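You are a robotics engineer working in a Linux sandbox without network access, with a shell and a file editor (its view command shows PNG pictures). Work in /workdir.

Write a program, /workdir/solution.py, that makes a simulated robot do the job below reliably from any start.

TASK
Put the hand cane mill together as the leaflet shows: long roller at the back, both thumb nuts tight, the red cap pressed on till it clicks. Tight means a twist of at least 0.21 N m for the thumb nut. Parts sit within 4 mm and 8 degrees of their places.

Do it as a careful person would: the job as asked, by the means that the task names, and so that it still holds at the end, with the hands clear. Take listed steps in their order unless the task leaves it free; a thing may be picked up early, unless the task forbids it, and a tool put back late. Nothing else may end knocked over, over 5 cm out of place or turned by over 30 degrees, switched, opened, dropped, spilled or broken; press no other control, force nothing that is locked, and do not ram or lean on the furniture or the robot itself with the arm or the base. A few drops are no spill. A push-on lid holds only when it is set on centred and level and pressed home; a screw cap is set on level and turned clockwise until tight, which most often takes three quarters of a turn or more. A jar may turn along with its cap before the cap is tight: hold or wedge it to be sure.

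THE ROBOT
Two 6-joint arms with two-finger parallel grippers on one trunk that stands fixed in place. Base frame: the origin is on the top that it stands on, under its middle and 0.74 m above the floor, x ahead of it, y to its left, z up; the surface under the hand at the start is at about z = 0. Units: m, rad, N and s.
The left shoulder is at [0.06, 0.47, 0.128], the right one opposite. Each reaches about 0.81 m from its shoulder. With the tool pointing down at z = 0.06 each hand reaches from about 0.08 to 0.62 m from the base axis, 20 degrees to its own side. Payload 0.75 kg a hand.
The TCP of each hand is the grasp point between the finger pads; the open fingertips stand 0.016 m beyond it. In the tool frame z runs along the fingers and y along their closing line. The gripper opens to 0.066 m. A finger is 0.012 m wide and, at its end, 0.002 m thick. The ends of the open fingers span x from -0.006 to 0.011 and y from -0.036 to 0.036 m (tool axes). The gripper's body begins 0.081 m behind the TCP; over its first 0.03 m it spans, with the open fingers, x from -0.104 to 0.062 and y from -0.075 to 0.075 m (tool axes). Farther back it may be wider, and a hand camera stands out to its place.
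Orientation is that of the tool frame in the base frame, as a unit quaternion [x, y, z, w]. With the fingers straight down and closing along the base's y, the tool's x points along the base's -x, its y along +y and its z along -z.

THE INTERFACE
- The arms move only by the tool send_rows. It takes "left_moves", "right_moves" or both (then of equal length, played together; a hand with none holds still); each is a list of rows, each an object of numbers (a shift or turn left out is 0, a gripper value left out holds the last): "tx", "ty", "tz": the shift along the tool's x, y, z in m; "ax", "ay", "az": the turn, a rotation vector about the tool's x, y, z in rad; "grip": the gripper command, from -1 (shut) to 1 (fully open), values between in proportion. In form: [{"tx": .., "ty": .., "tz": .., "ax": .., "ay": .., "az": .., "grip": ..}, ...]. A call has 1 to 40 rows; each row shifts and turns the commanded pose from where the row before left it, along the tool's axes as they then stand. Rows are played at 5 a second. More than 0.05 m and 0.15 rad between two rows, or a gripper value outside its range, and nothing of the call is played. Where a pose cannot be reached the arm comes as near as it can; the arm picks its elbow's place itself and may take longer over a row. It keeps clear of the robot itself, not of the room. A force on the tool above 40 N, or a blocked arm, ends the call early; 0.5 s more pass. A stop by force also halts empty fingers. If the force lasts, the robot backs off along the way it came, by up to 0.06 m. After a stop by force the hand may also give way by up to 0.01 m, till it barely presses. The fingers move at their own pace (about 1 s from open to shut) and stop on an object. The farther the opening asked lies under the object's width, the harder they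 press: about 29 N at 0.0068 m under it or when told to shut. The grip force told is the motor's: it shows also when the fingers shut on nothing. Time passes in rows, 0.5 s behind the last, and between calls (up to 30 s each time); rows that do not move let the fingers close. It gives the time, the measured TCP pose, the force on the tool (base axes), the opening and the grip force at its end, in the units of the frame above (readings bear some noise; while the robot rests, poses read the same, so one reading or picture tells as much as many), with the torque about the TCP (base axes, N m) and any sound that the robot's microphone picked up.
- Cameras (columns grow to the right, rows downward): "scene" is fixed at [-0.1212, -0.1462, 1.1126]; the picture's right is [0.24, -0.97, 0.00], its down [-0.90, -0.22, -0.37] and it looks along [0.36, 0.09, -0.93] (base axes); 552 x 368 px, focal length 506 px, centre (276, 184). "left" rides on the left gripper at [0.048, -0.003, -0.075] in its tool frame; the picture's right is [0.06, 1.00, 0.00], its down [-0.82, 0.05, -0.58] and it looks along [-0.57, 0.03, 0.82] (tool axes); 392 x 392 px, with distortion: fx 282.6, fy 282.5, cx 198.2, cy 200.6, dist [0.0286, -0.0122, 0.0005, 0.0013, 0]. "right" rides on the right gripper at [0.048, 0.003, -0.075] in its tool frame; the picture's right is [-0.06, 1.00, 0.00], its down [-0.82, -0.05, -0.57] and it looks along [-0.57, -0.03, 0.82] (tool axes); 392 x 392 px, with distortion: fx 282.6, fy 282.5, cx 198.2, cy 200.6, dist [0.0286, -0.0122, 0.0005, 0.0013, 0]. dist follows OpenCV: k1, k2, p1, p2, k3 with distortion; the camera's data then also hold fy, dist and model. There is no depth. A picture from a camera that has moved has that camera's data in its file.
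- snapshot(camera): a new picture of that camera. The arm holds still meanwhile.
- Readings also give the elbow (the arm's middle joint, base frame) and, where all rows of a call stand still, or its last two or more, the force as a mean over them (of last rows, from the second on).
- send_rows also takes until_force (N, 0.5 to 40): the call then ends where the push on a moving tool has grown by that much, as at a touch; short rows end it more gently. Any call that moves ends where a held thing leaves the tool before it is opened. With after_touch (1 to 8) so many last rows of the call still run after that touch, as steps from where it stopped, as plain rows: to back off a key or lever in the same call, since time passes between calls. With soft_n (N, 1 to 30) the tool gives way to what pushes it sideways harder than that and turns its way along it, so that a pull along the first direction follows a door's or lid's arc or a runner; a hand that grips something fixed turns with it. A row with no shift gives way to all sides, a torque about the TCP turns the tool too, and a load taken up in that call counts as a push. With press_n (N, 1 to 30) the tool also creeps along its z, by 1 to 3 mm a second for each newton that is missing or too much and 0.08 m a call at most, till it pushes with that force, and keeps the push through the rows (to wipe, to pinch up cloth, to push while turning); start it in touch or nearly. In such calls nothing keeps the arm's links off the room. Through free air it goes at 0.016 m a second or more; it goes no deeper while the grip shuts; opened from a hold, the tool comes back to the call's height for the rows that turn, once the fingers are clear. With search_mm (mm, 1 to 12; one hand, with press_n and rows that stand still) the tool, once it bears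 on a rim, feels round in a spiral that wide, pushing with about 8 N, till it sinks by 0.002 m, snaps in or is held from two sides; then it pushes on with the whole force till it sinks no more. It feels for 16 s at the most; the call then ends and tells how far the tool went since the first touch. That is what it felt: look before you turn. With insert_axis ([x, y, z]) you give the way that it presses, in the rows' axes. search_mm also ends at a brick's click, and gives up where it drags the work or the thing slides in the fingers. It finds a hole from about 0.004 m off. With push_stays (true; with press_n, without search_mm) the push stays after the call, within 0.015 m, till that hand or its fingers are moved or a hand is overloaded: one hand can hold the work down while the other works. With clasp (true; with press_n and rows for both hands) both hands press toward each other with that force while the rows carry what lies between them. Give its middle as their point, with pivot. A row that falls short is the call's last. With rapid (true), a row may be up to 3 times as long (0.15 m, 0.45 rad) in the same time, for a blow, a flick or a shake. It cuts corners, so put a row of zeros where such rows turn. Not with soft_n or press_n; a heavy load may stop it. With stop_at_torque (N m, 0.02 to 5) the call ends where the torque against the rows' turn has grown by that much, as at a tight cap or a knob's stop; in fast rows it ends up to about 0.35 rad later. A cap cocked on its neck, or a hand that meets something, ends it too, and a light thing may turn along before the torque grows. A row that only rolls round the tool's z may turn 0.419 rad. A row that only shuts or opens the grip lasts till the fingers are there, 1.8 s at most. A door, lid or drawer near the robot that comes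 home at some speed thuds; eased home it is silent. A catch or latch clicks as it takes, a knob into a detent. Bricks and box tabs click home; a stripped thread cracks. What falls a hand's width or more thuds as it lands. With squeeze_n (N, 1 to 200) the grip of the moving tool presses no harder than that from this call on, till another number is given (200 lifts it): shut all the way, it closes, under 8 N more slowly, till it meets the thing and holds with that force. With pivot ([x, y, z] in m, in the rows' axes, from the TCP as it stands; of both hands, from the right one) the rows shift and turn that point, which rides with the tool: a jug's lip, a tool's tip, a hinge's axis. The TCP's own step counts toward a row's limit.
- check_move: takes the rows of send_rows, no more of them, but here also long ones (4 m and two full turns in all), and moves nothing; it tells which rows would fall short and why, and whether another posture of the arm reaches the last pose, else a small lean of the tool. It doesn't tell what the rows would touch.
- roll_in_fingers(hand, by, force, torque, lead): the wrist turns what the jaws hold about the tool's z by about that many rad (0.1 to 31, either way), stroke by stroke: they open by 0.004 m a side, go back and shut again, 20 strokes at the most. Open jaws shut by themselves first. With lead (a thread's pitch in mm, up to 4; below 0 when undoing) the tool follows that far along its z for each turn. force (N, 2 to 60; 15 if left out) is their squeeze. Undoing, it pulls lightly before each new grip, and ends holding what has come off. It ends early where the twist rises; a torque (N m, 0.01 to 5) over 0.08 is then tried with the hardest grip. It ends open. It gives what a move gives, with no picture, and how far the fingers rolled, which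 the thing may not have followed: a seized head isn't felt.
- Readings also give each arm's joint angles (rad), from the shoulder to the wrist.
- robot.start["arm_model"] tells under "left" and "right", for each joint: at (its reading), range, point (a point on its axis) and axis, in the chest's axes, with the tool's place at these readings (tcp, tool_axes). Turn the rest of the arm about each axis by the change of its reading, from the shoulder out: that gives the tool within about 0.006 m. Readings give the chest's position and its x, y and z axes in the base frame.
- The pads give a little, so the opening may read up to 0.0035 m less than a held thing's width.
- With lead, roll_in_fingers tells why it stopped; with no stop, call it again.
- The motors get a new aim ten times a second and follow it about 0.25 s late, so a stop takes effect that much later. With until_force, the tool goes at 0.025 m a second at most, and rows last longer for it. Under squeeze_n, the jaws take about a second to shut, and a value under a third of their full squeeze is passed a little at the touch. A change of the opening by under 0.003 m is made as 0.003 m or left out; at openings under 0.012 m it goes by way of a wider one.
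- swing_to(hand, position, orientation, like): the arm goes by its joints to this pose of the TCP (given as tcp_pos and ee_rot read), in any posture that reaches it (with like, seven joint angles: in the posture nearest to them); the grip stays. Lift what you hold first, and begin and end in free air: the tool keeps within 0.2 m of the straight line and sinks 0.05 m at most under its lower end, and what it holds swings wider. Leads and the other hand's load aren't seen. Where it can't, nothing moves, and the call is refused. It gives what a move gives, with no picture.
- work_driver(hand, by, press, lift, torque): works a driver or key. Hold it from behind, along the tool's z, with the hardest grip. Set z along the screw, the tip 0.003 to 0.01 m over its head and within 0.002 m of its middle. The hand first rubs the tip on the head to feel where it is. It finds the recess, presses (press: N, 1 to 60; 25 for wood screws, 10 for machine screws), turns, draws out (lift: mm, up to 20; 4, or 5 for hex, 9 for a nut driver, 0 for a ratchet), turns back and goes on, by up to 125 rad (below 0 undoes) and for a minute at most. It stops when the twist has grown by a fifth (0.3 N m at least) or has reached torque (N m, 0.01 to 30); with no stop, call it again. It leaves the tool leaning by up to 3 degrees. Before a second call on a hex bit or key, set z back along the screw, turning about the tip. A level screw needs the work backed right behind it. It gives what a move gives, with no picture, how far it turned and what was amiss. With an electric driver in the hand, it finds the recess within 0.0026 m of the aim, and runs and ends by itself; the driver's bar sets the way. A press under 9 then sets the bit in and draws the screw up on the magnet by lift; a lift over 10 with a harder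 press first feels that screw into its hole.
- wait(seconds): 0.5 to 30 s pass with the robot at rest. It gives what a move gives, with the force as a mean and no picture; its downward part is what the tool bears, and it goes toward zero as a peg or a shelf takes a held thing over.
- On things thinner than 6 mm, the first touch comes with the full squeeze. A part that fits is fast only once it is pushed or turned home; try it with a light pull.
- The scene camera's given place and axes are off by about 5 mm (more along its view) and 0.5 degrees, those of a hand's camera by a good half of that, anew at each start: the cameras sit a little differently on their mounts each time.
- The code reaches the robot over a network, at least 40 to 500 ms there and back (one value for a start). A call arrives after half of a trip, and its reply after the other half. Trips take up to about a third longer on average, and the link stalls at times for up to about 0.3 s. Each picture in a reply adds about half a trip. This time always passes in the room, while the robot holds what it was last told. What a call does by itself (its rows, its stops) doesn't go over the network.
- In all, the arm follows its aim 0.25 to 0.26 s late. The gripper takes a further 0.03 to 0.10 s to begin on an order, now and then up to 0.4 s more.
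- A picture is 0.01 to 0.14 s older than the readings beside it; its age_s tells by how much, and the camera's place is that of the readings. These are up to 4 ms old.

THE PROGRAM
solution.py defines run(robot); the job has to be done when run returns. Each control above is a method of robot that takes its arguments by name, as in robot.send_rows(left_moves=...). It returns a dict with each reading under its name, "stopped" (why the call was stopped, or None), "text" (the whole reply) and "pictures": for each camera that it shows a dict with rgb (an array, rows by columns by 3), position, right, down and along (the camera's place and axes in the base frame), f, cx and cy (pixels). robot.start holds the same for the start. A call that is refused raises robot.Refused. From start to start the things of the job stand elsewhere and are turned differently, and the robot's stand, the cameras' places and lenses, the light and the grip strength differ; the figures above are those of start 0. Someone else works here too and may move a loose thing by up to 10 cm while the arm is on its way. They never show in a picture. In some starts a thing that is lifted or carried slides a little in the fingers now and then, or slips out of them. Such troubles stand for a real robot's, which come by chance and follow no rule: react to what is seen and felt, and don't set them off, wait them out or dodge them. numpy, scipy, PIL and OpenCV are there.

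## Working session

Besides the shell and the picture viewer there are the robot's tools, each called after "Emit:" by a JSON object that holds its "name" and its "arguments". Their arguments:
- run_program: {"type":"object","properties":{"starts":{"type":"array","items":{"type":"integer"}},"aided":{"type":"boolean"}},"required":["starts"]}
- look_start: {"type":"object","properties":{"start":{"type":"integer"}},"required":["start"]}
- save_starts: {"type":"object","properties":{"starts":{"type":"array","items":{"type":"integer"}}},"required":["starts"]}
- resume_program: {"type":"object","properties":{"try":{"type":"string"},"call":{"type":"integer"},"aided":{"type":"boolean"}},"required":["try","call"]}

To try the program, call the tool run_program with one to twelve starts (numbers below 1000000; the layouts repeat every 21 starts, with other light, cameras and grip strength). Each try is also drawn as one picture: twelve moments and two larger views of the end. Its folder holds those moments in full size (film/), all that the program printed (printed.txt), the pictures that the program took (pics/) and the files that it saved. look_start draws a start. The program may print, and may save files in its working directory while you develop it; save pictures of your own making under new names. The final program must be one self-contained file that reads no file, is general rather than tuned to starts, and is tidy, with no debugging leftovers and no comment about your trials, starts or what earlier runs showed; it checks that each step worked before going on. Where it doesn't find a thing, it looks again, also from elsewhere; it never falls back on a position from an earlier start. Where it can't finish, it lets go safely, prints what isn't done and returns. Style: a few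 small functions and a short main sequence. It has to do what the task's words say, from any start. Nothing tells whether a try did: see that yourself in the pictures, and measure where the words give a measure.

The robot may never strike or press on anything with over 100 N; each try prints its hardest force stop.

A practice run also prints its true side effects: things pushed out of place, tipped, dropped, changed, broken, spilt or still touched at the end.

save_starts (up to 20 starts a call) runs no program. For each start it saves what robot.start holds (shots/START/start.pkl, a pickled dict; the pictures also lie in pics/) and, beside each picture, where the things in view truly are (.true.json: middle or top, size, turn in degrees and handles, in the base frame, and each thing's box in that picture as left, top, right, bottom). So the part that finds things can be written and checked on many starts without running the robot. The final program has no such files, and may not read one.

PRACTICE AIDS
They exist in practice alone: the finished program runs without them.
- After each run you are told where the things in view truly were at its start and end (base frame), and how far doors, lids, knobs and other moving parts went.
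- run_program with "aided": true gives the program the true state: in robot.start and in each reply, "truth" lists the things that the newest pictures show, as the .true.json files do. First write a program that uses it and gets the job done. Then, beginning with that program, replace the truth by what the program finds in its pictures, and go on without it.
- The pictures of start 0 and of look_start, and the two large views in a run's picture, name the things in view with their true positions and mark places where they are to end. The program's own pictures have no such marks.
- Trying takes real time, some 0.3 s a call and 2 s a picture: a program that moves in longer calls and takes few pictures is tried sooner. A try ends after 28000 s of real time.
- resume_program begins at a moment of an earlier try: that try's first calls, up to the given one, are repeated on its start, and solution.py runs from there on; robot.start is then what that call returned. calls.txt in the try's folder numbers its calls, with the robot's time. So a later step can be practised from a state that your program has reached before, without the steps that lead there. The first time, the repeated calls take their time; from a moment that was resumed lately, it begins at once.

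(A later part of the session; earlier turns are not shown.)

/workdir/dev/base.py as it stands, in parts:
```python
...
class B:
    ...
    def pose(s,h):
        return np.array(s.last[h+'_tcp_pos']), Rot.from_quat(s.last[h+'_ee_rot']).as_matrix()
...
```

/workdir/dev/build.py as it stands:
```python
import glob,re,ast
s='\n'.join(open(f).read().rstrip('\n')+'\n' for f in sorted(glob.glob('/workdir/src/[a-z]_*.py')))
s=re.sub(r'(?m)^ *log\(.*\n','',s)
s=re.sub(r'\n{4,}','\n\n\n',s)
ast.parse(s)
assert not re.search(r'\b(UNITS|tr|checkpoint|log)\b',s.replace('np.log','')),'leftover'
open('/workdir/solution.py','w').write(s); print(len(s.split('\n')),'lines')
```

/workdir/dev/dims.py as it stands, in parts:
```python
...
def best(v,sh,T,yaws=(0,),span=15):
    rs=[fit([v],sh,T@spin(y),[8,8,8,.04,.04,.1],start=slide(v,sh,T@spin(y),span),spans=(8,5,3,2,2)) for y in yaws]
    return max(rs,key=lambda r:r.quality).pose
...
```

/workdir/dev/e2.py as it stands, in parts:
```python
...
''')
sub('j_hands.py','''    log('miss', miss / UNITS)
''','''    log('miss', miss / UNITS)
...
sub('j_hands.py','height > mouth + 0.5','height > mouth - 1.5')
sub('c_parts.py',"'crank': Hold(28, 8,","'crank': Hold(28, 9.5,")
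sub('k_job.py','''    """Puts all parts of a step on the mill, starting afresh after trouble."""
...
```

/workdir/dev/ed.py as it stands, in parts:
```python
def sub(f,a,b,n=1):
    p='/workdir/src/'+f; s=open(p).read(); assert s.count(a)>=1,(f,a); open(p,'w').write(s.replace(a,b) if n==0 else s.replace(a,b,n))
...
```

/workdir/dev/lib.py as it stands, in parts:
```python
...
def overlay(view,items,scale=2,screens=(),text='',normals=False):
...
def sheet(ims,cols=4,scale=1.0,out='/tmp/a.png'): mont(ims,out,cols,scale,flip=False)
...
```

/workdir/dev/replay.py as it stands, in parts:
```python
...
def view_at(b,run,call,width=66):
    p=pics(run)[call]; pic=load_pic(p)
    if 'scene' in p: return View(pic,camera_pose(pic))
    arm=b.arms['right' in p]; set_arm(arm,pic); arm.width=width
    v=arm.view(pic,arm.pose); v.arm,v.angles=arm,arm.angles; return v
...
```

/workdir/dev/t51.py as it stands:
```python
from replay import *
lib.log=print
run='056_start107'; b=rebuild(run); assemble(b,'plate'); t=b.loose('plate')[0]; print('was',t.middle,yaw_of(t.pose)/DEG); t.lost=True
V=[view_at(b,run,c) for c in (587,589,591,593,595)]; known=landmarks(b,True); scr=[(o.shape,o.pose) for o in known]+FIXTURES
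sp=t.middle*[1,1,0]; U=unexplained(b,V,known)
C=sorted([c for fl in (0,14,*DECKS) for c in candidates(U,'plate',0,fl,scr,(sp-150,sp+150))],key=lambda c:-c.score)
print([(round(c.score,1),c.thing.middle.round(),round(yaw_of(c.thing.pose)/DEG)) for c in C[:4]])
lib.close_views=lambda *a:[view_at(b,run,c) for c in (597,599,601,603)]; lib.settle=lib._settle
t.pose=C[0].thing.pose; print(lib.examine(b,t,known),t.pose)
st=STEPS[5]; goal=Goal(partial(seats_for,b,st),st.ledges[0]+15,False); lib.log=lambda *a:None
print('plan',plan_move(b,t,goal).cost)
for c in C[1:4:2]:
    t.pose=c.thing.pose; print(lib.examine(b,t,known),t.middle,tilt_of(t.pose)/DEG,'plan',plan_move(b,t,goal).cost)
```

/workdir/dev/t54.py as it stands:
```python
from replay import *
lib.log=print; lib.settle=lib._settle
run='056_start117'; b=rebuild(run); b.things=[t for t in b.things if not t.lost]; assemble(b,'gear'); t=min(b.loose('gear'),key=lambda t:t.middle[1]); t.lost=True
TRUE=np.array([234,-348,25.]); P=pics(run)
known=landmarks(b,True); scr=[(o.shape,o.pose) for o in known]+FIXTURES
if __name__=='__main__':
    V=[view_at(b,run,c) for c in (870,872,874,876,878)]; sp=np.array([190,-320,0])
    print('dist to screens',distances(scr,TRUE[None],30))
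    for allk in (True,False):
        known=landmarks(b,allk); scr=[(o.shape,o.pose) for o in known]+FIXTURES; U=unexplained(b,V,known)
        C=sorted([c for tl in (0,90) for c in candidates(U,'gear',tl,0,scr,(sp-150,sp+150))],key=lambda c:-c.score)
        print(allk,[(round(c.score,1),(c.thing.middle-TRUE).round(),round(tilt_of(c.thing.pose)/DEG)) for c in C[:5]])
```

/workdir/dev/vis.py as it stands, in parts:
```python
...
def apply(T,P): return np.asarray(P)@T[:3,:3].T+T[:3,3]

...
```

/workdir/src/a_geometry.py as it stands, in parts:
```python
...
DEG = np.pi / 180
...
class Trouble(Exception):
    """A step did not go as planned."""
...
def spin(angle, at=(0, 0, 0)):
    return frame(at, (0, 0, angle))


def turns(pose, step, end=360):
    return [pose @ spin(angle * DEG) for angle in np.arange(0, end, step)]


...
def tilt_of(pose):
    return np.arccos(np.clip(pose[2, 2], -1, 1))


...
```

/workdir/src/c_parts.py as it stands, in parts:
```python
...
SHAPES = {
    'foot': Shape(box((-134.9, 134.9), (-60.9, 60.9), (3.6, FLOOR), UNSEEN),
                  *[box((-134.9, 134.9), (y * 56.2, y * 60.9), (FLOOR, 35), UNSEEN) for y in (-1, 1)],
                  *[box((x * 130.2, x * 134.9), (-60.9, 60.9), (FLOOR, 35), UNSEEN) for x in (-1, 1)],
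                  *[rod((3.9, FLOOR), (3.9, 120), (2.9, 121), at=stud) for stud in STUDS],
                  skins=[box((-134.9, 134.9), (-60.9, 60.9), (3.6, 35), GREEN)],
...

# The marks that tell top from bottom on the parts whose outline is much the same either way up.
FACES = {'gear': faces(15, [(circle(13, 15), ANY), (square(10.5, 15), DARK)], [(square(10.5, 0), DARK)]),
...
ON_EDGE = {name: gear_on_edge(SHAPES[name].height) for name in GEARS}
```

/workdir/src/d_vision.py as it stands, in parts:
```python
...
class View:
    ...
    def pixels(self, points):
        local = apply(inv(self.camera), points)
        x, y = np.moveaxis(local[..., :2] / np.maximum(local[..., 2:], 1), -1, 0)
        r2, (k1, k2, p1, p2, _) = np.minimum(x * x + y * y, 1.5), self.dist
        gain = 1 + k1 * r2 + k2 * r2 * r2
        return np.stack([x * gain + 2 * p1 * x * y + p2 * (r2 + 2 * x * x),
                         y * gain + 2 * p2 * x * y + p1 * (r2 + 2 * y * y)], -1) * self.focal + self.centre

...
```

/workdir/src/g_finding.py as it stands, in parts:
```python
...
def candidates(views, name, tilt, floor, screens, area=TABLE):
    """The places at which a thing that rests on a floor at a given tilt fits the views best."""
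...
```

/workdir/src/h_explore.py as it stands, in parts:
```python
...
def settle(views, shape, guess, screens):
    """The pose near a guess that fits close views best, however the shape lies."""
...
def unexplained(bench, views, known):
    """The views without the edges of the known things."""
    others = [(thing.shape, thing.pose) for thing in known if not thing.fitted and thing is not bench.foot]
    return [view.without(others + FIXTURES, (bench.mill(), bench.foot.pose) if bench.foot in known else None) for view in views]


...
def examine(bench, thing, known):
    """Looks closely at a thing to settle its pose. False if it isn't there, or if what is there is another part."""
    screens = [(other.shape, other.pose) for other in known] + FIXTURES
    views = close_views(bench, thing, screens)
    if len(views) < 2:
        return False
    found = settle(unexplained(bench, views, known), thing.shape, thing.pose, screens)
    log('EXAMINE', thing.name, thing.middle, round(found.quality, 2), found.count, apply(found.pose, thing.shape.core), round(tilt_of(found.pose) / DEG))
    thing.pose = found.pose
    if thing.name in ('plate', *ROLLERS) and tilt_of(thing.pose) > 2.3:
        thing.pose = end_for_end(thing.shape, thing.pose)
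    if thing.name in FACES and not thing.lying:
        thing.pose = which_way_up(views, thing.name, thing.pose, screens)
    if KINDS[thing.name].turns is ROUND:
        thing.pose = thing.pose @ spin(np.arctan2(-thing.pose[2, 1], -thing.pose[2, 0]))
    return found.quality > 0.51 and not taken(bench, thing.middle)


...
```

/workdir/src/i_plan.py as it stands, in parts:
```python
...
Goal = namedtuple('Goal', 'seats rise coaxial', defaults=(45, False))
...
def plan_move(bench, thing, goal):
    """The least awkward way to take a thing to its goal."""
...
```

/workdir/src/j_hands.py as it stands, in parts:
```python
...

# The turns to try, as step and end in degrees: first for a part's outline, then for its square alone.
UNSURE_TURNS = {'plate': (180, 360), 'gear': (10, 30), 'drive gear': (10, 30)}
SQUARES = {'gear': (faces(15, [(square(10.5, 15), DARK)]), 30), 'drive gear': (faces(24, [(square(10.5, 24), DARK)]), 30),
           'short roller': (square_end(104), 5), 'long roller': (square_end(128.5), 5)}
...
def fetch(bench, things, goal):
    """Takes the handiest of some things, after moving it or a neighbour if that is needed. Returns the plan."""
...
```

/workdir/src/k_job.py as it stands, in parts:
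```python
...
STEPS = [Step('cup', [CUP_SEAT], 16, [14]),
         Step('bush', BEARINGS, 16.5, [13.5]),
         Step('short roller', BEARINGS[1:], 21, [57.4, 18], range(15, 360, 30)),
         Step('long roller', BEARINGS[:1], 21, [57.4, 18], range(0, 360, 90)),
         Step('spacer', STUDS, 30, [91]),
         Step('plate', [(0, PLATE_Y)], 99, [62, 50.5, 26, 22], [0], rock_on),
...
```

View /tmp/a.png

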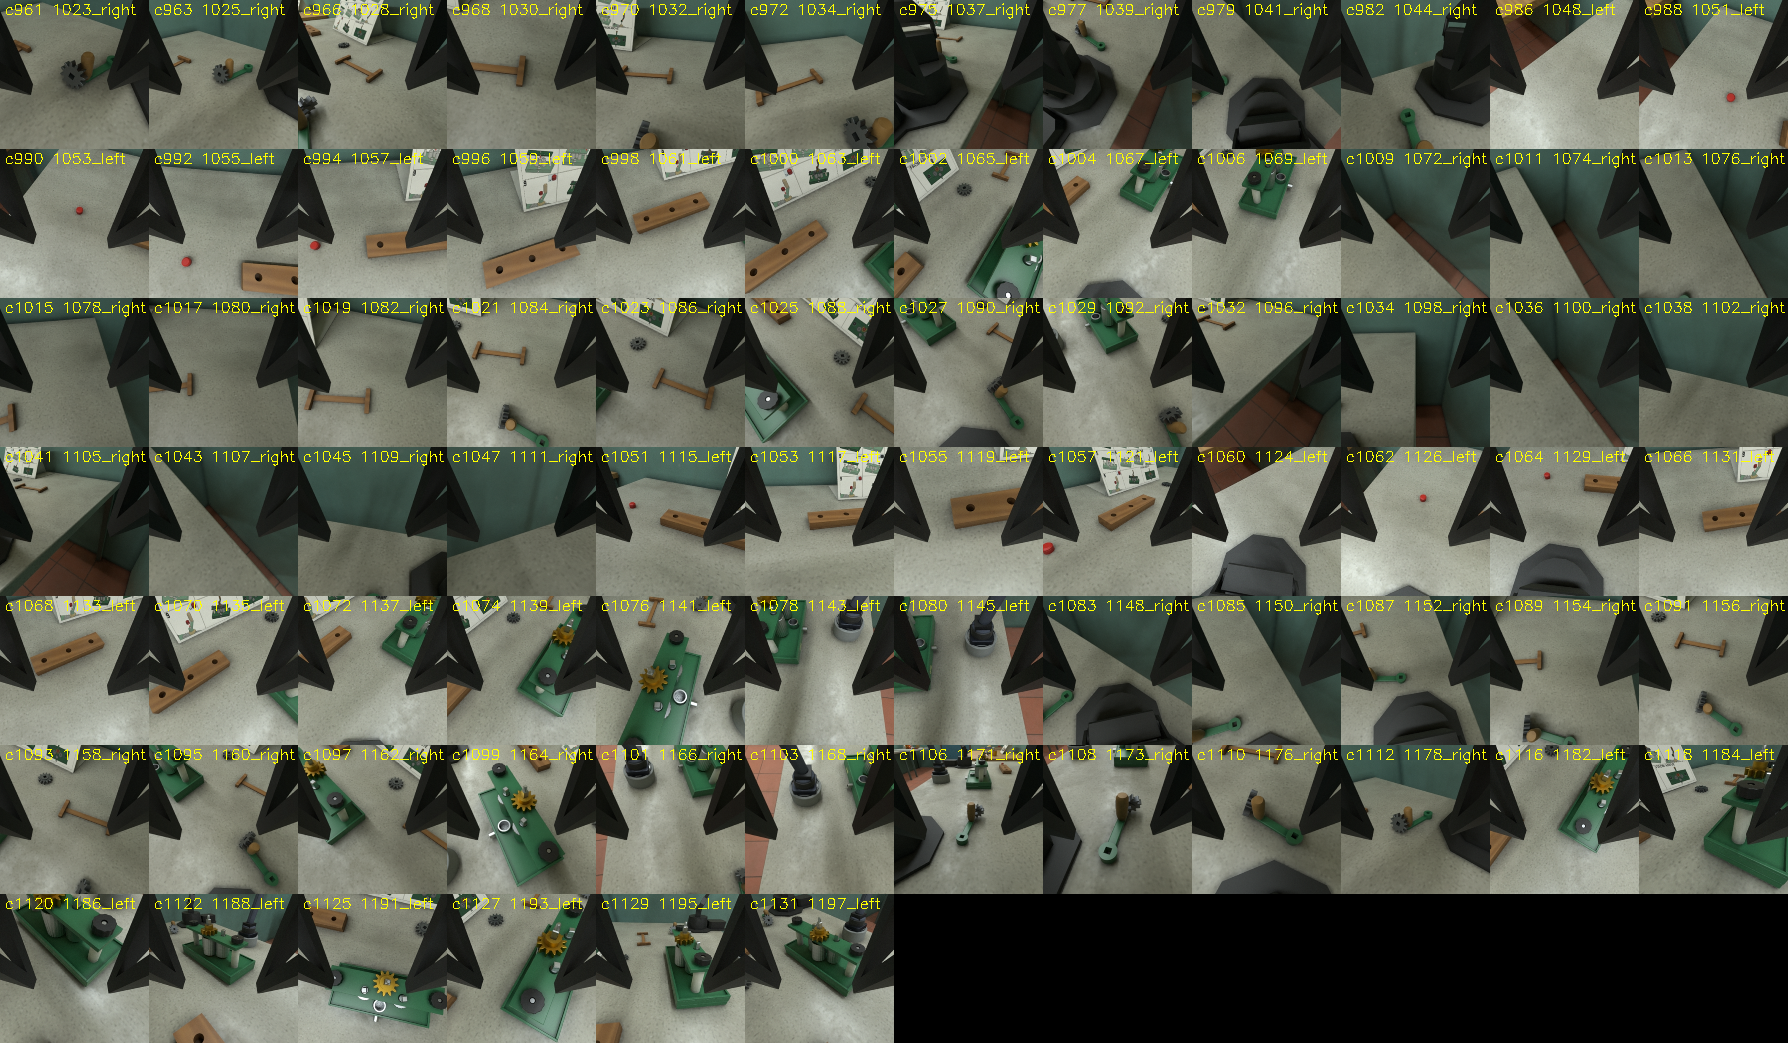

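```bash
cd /workdir/dev; export OMP_NUM_THREADS=1 OPENBLAS_NUM_THREADS=1; cat > t55.py <<'EOF'
from t54 import *
V=[view_at(b,run,c) for c in P if 870<=c<=878 or 892<=c<=955]; U=unexplained(b,V,known); sp=TRUE*[1,1,0]
C=sorted(candidates(U,'gear',90,0,scr,(sp-80,sp+80)),key=lambda c:-c.score); print([(round(c.score,1),(c.thing.middle-TRUE).round(),c.thing.pose[:2,2]) for c in C[:4]])
W=[view_at(b,run,c) for c in (957,959,961,963)]; UW=unexplained(b,W,known); ims=[]
for sh in (SHAPES['gear'],ON_EDGE['gear']):
    for ph in (0,10,20):
        t0=time.process_time(); f=lib._settle(UW,sh,C[0].thing.pose@spin(ph*DEG),scr); print(ph,round(f.quality,2),f.count,apply(f.pose,sh.core)-TRUE,f.pose[:3,2],round(time.process_time()-t0))
        if ph==0 or f.quality>best.quality: best=f
    for v in W:
        im=overlay(v,[(sh,best.pose)],4,scr)[::-1,::-1]; u,w=(v.pixels(TRUE)*4).astype(int); ims.append(im[max(0,w-200):w+200,max(0,u-200):u+200][::-1,::-1].copy())
sheet(ims,4)
EOF
timeout 400 python3 t55.py
```

```text
[(np.float64(3.7), array([ 2., -3.,  0.]), array([-0.16,  0.99])), (np.float64(3.1), array([ 2., -4.,  0.]), array([-0.19,  0.98])), (np.float64(2.2), array([ 5., 19., -0.]), array([-0.15,  0.99])), (np.float64(2.0), array([18., -2., -0.]), array([-0.16,  0.99]))]
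0 0.32 551 [-1.94  2.66 -0.2 ] [ 0.   -0.94 -0.33] 2
10 0.63 516 [ 1.03  1.24 -2.53] [ 0.18 -0.93 -0.32] 2
20 0.62 517 [ 1.03  1.26 -2.53] [ 0.18 -0.93 -0.32] 2
0 0.4 664 [ 1.15  1.16 -2.59] [ 0.19 -0.93 -0.3 ] 3
10 0.59 662 [ 1.35  1.13 -2.97] [ 0.18 -0.94 -0.3 ] 3
20 0.6 663 [ 1.38  1.17 -2.88] [ 0.18 -0.94 -0.31] 3
```

View /tmp/a.png

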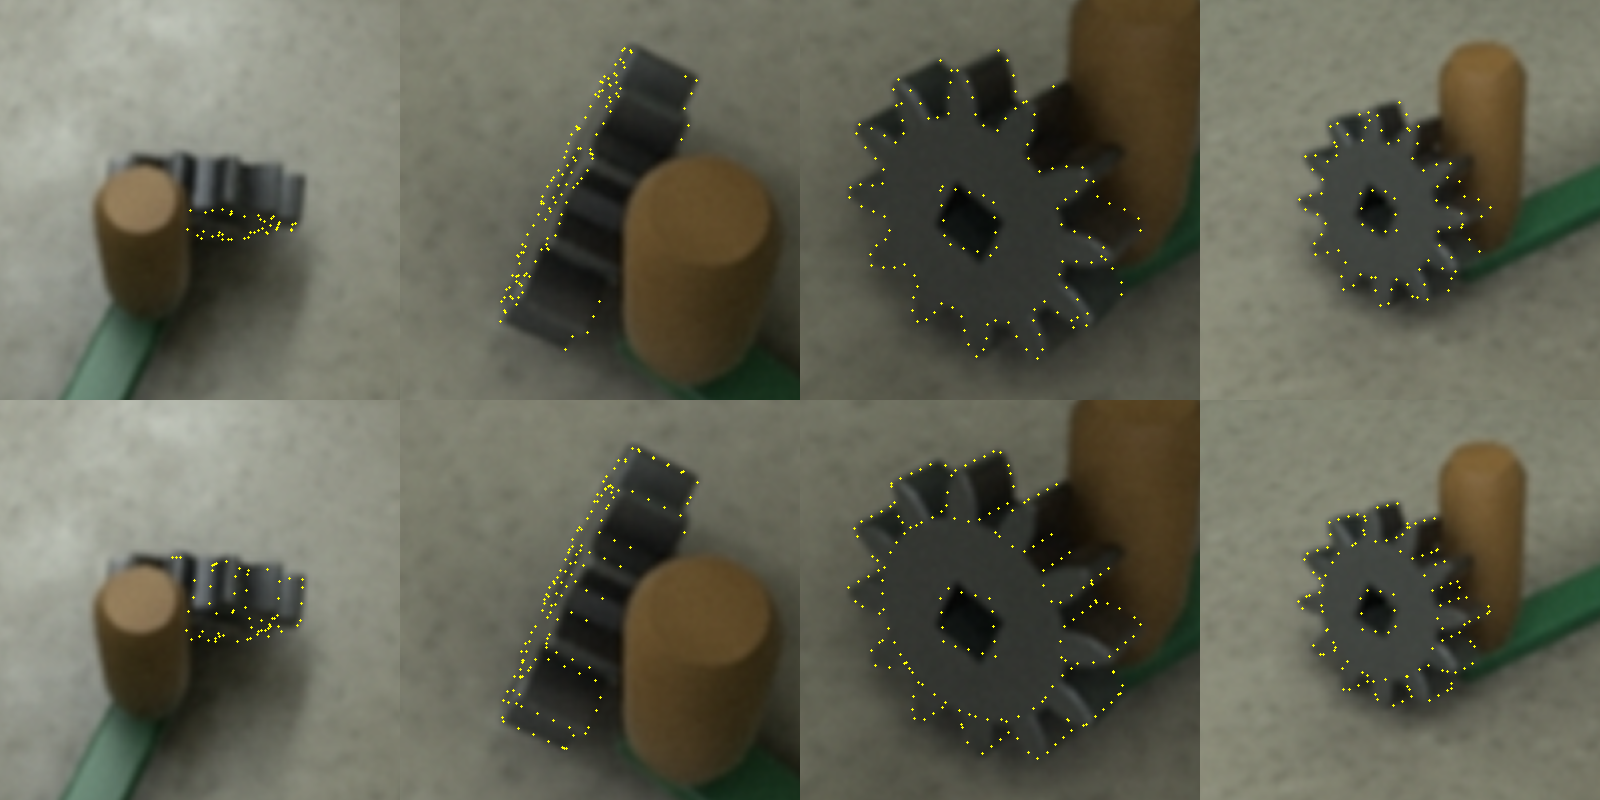

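```bash
cd /workdir/dev; export OMP_NUM_THREADS=1 OPENBLAS_NUM_THREADS=1; python3 - <<'EOF'
from ed import *
sub('j_hands.py',"""# The turns to try, as step and end in degrees: first for a part's outline, then for its square alone.
UNSURE_TURNS = {'plate': (180, 360), 'gear': (10, 30), 'drive gear': (10, 30)}
""","""# The square on a part, and the step in degrees in which its turn is tried.
""")
sub('c_parts.py',"""# The marks that tell top from bottom""","""# The turns, as step and end in degrees, that have to be tried for the parts that look much the same at each of them.
UNSURE_TURNS = {'plate': (180, 360), 'gear': (10, 30), 'drive gear': (10, 30)}

# The marks that tell top from bottom""")
sub('h_explore.py',"""    found = settle(unexplained(bench, views, known), thing.shape, thing.pose, screens)
""","""    masked, poses = unexplained(bench, views, known), turns(thing.pose, *UNSURE_TURNS.get(thing.name, [360]))
    found = max((settle(masked, thing.shape, pose, screens) for pose in poses), key=lambda found: found.quality)
""")
EOF
cat > t56.py <<'EOF'
from t54 import *
V=[view_at(b,run,c) for c in P if 870<=c<=878 or 892<=c<=955]; U=unexplained(b,V,known); sp=TRUE*[1,1,0]
t.pose=max(candidates(U,'gear',90,0,scr,(sp-80,sp+80)),key=lambda c:c.score).thing.pose
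lib.close_views=lambda *a:[view_at(b,run,c) for c in (957,959,961,963)]
print(lib.examine(b,t,known)); t.lost=False
st=STEPS[8]; goal=Goal(partial(seats_for,b,st),st.ledges[0]+15,False)
def shift(b,th,g):
    p=plan_move(b,th,g)
    if not p.arm: raise Trouble('no way to move '+th.name)
    th.pose=p.seat; print('SHIFT',th.name,p.arm.side,p.cost,'lean',180-tilt_of(p.grasp)/DEG,th.middle,tilt_of(th.pose)/DEG,time.process_time())
lib.shift=shift; lib.take=lambda b,p,g:print('TAKE',p.arm.side,p.cost,'lean',180-tilt_of(p.grasp)/DEG)
print(time.process_time()); lib.fetch(b,[t],goal)
EOF
(timeout 200 python3 t51.py 2>&1 | tail -3 > /tmp/r3.txt &); timeout 300 python3 t56.py; cat /tmp/r3.txt; cat dry7.py
```

```text
EXAMINE gear [ 235.99 -351.18   25.5 ] 0.63 516 [ 235.03 -346.76   22.47] 109
True
14.853901576
TAKE right 27.311523875803974 lean 54.0
"""replays one failed case of dry6"""
import dry
from dry import *
import traceback
_carry=lib.carry_out
def load_case(name,f):
    i,(T,k,step)=pickle.load(open(f'/tmp/mc/{name}.pkl','rb'))
    def carry(b,st):
        if st.name!=step: return
        b.things=[Thing(n,p) for n,p,_ in T]
        for t,(_,_,fit) in zip(b.things,T): t.fitted=fit
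        for a in b.arms: b.park(a)
        f(b,st,b.things[k])
    def again(b,t):
        t.n=getattr(t,'n',0)+1; assert t.n<2,'no way'; t.lost=False
    lib.carry_out=carry; lib.look_again=again; lib.print=lambda *a:None
    try: dry(i)
    except AssertionError as e: print(name,'FAIL',e)
if __name__=='__main__':
    for n in sys.argv[1:]: load_case(n,lambda b,st,t:_carry(b,st))
```

```bash
cd /workdir/dev; export OMP_NUM_THREADS=1 OPENBLAS_NUM_THREADS=1; cat /tmp/r3.txt; cat dry6.py; ls /tmp/mc 2>/dev/null | head -40
```

```text
plan 16.079674725146752
True [ 396.65 -321.4    14.83] 1.0123823288222906 plan 16.082249467032938
True [ 396.66 -321.4    14.83] 1.0140801764719773 plan 16.083581417395536
"""kinematic test of fallen poses round the way from a part's place to the mill: python3 dry6.py seed..."""
import dry
from dry import *
_carry=lib.carry_out
def test(i,seed):
    rng=np.random.default_rng(seed)
    def carry(b,st):
        L=b.loose(st.name); saved=None
        if st.name in FALLEN and L:
            t=L[0]; tilt=rng.choice(FALLEN[st.name]) if st.name not in ROLLERS+('spacer','crank') else rng.choice(FALLEN[st.name][1:])
            if 'gear' in st.name: tilt=rng.choice([0,180])
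            home=t.middle*[1,1,0]; seat=apply(b.foot.pose,(*st.spots[0],0))*[1,1,0]
            for _ in range(400):
                u=rng.uniform(); spot=home*u+seat*(1-u)+np.r_[rng.normal(0,60,2),0]
                x,y,_=apply(inv(b.foot.pose),spot)
                if abs(x)<128 and abs(y)<54: spot[2]=103.4 if abs(y-PLATE_Y)<24 and abs(x)<120 and any(o.fitted and o.name=='plate' for o in b.things) else 26.4
                spot[2]+=(b.foot.pose[2,3]+3.6)*(spot[2]>0); P=resting(t.shape,spin(rng.uniform(0,6.28))@frame(turn=(0,tilt*DEG,0)),spot)
                if clearance([(t.shape,above(P,6))],b.standing(t)+FIXTURES)>1 and spot[0]>-30: break
            t.pose=P; lib.log('TROUBLE',f'<{st.name} {tilt} {spot.round()}>'); desc=f'{st.name} tilt {tilt} at {spot.round()} foot-frame {apply(inv(b.foot.pose),spot).round()} room {clearance([(t.shape,above(P,6))],b.standing(t)+FIXTURES):.0f}'
            saved=[(o.name,o.pose,o.fitted) for o in b.things],b.things.index(t),st.name
        try: _carry(b,st)
        except (Lost,AssertionError) as e:
            lib.log('TROUBLE','XXXXXX'); 
            if saved: print('FAIL',seed,desc,e,flush=True); pickle.dump((i,saved),open(f'/tmp/mc/{seed}_{st.name.replace(" ","")}.pkl','wb'))
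            for a in b.arms: a.held=None
            for t,p in zip(b.loose(st.name),lib.empty_places(b,st)): t.pose=next(lib.seats_for(b,st,t)); t.fitted=True; t.lost=False
    def again(b,t):
        t.n=getattr(t,'n',0)+1; assert t.n<2,'no way'; t.lost=False
    lib.carry_out=carry; lib.print=lambda *a:None; lib.look_again=again
    dry(i)
if __name__=='__main__':
    os.makedirs('/tmp/mc',exist_ok=True)
    for s in map(int,sys.argv[1:]): test(s%len(RUNS),s)
10_cap.pkl
10_longroller.pkl
11_crank.pkl
14_cap.pkl
1_bush.pkl
1_nut.pkl
3_cap.pkl
```

```bash
cd /workdir/dev; export OMP_NUM_THREADS=1 OPENBLAS_NUM_THREADS=1; (timeout 280 python3 -u dry7.py 10_longroller 11_crank 1_bush 1_nut 3_cap > /tmp/f1.txt 2>&1 &); timeout 280 python3 -u dry6.py 21 22 23 24 25 26 > /tmp/f2.txt 2>&1; cut -c1-330 /tmp/f1.txt /tmp/f2.txt; cd ..; python3 dev/build.py && python3 -m py_compile solution.py && cp solution.py dev/built_057.py; diff dev/built_055.py solution.py
```

```text
10_longroller FAIL no way
11_crank FAIL no way
1_bush FAIL no way
1_nut FAIL no way
start5 [SHIFT cap] ca:l20/144 ca:r18/36 P0/0.7s 27
start18 [TROUBLE <cup 0 [ 32. 285.   0.]>] cu:l7/0 [TROUBLE <bush 180 [476. 287.   0.]>] bu:l9/0 bu:r10/0 [SHIFT bush] bu:l7/180 [SHIFT bush] bu:r13/135 bu:l18/36 [TROUBLE <short roller 90 [346. 139.   0.]>] sh:l4/0 sh:l6/0 [TROUBLE <long roller 90 [284. 201.   0.]>] lo:l3/0 [TROUBLE <spacer 90 [348.  78.   0.]>] sp:l4/0 [SHIFT 
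start19 [TROUBLE <cup 180 [155.  91.   0.]>] [SHIFT cup] cu:l14/135 cu:l19/36 [TROUBLE <bush 69 [463.  32.   0.]>] bu:l9/0 bu:l10/0 [SHIFT bush] bu:l21/50 bu:l10/0 [TROUBLE <short roller 90 [293. 283.   0.]>] sh:l2/0 sh:l6/12 [TROUBLE <long roller 90 [474. 180.   0.]>] lo:l9/24 [TROUBLE <spacer 90 [280. 332.   0.]>] sp:l4/0 sp:l
2140 lines
351a352,354
> # The turns, as step and end in degrees, that have to be tried for the parts that look much the same at each of them.
> UNSURE_TURNS = {'plate': (180, 360), 'gear': (10, 30), 'drive gear': (10, 30)}
> 
1333,1334c1336,1340
<     found = settle(unexplained(bench, views, known), thing.shape, thing.pose, screens)
<     thing.pose = end_for_end(thing.shape, found.pose) if thing.name in ROLLERS and tilt_of(found.pose) > 2.3 else found.pose
---
>     masked, poses = unexplained(bench, views, known), turns(thing.pose, *UNSURE_TURNS.get(thing.name, [360]))
>     found = max((settle(masked, thing.shape, pose, screens) for pose in poses), key=lambda found: found.quality)
>     thing.pose = found.pose
>     if thing.name in ('plate', *ROLLERS) and tilt_of(thing.pose) > 2.3:
>         thing.pose = end_for_end(thing.shape, thing.pose)
1552,1553c1558
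< # The turns to try, as step and end in degrees: first for a part's outline, then for its square alone.
< UNSURE_TURNS = {'plate': (180, 360), 'gear': (10, 30), 'drive gear': (10, 30)}
---
> # The square on a part, and the step in degrees in which its turn is tried.
1859c1864
<         stop = (stopover(bench, thing, stops * (thing.upturned or thing.lying), on_table(bench, spots[:3]), limit)
---
>         stop = (stopover(bench, thing, stops if thing.upturned or thing.lying else [], on_table(bench, spots[:3]), limit)
```

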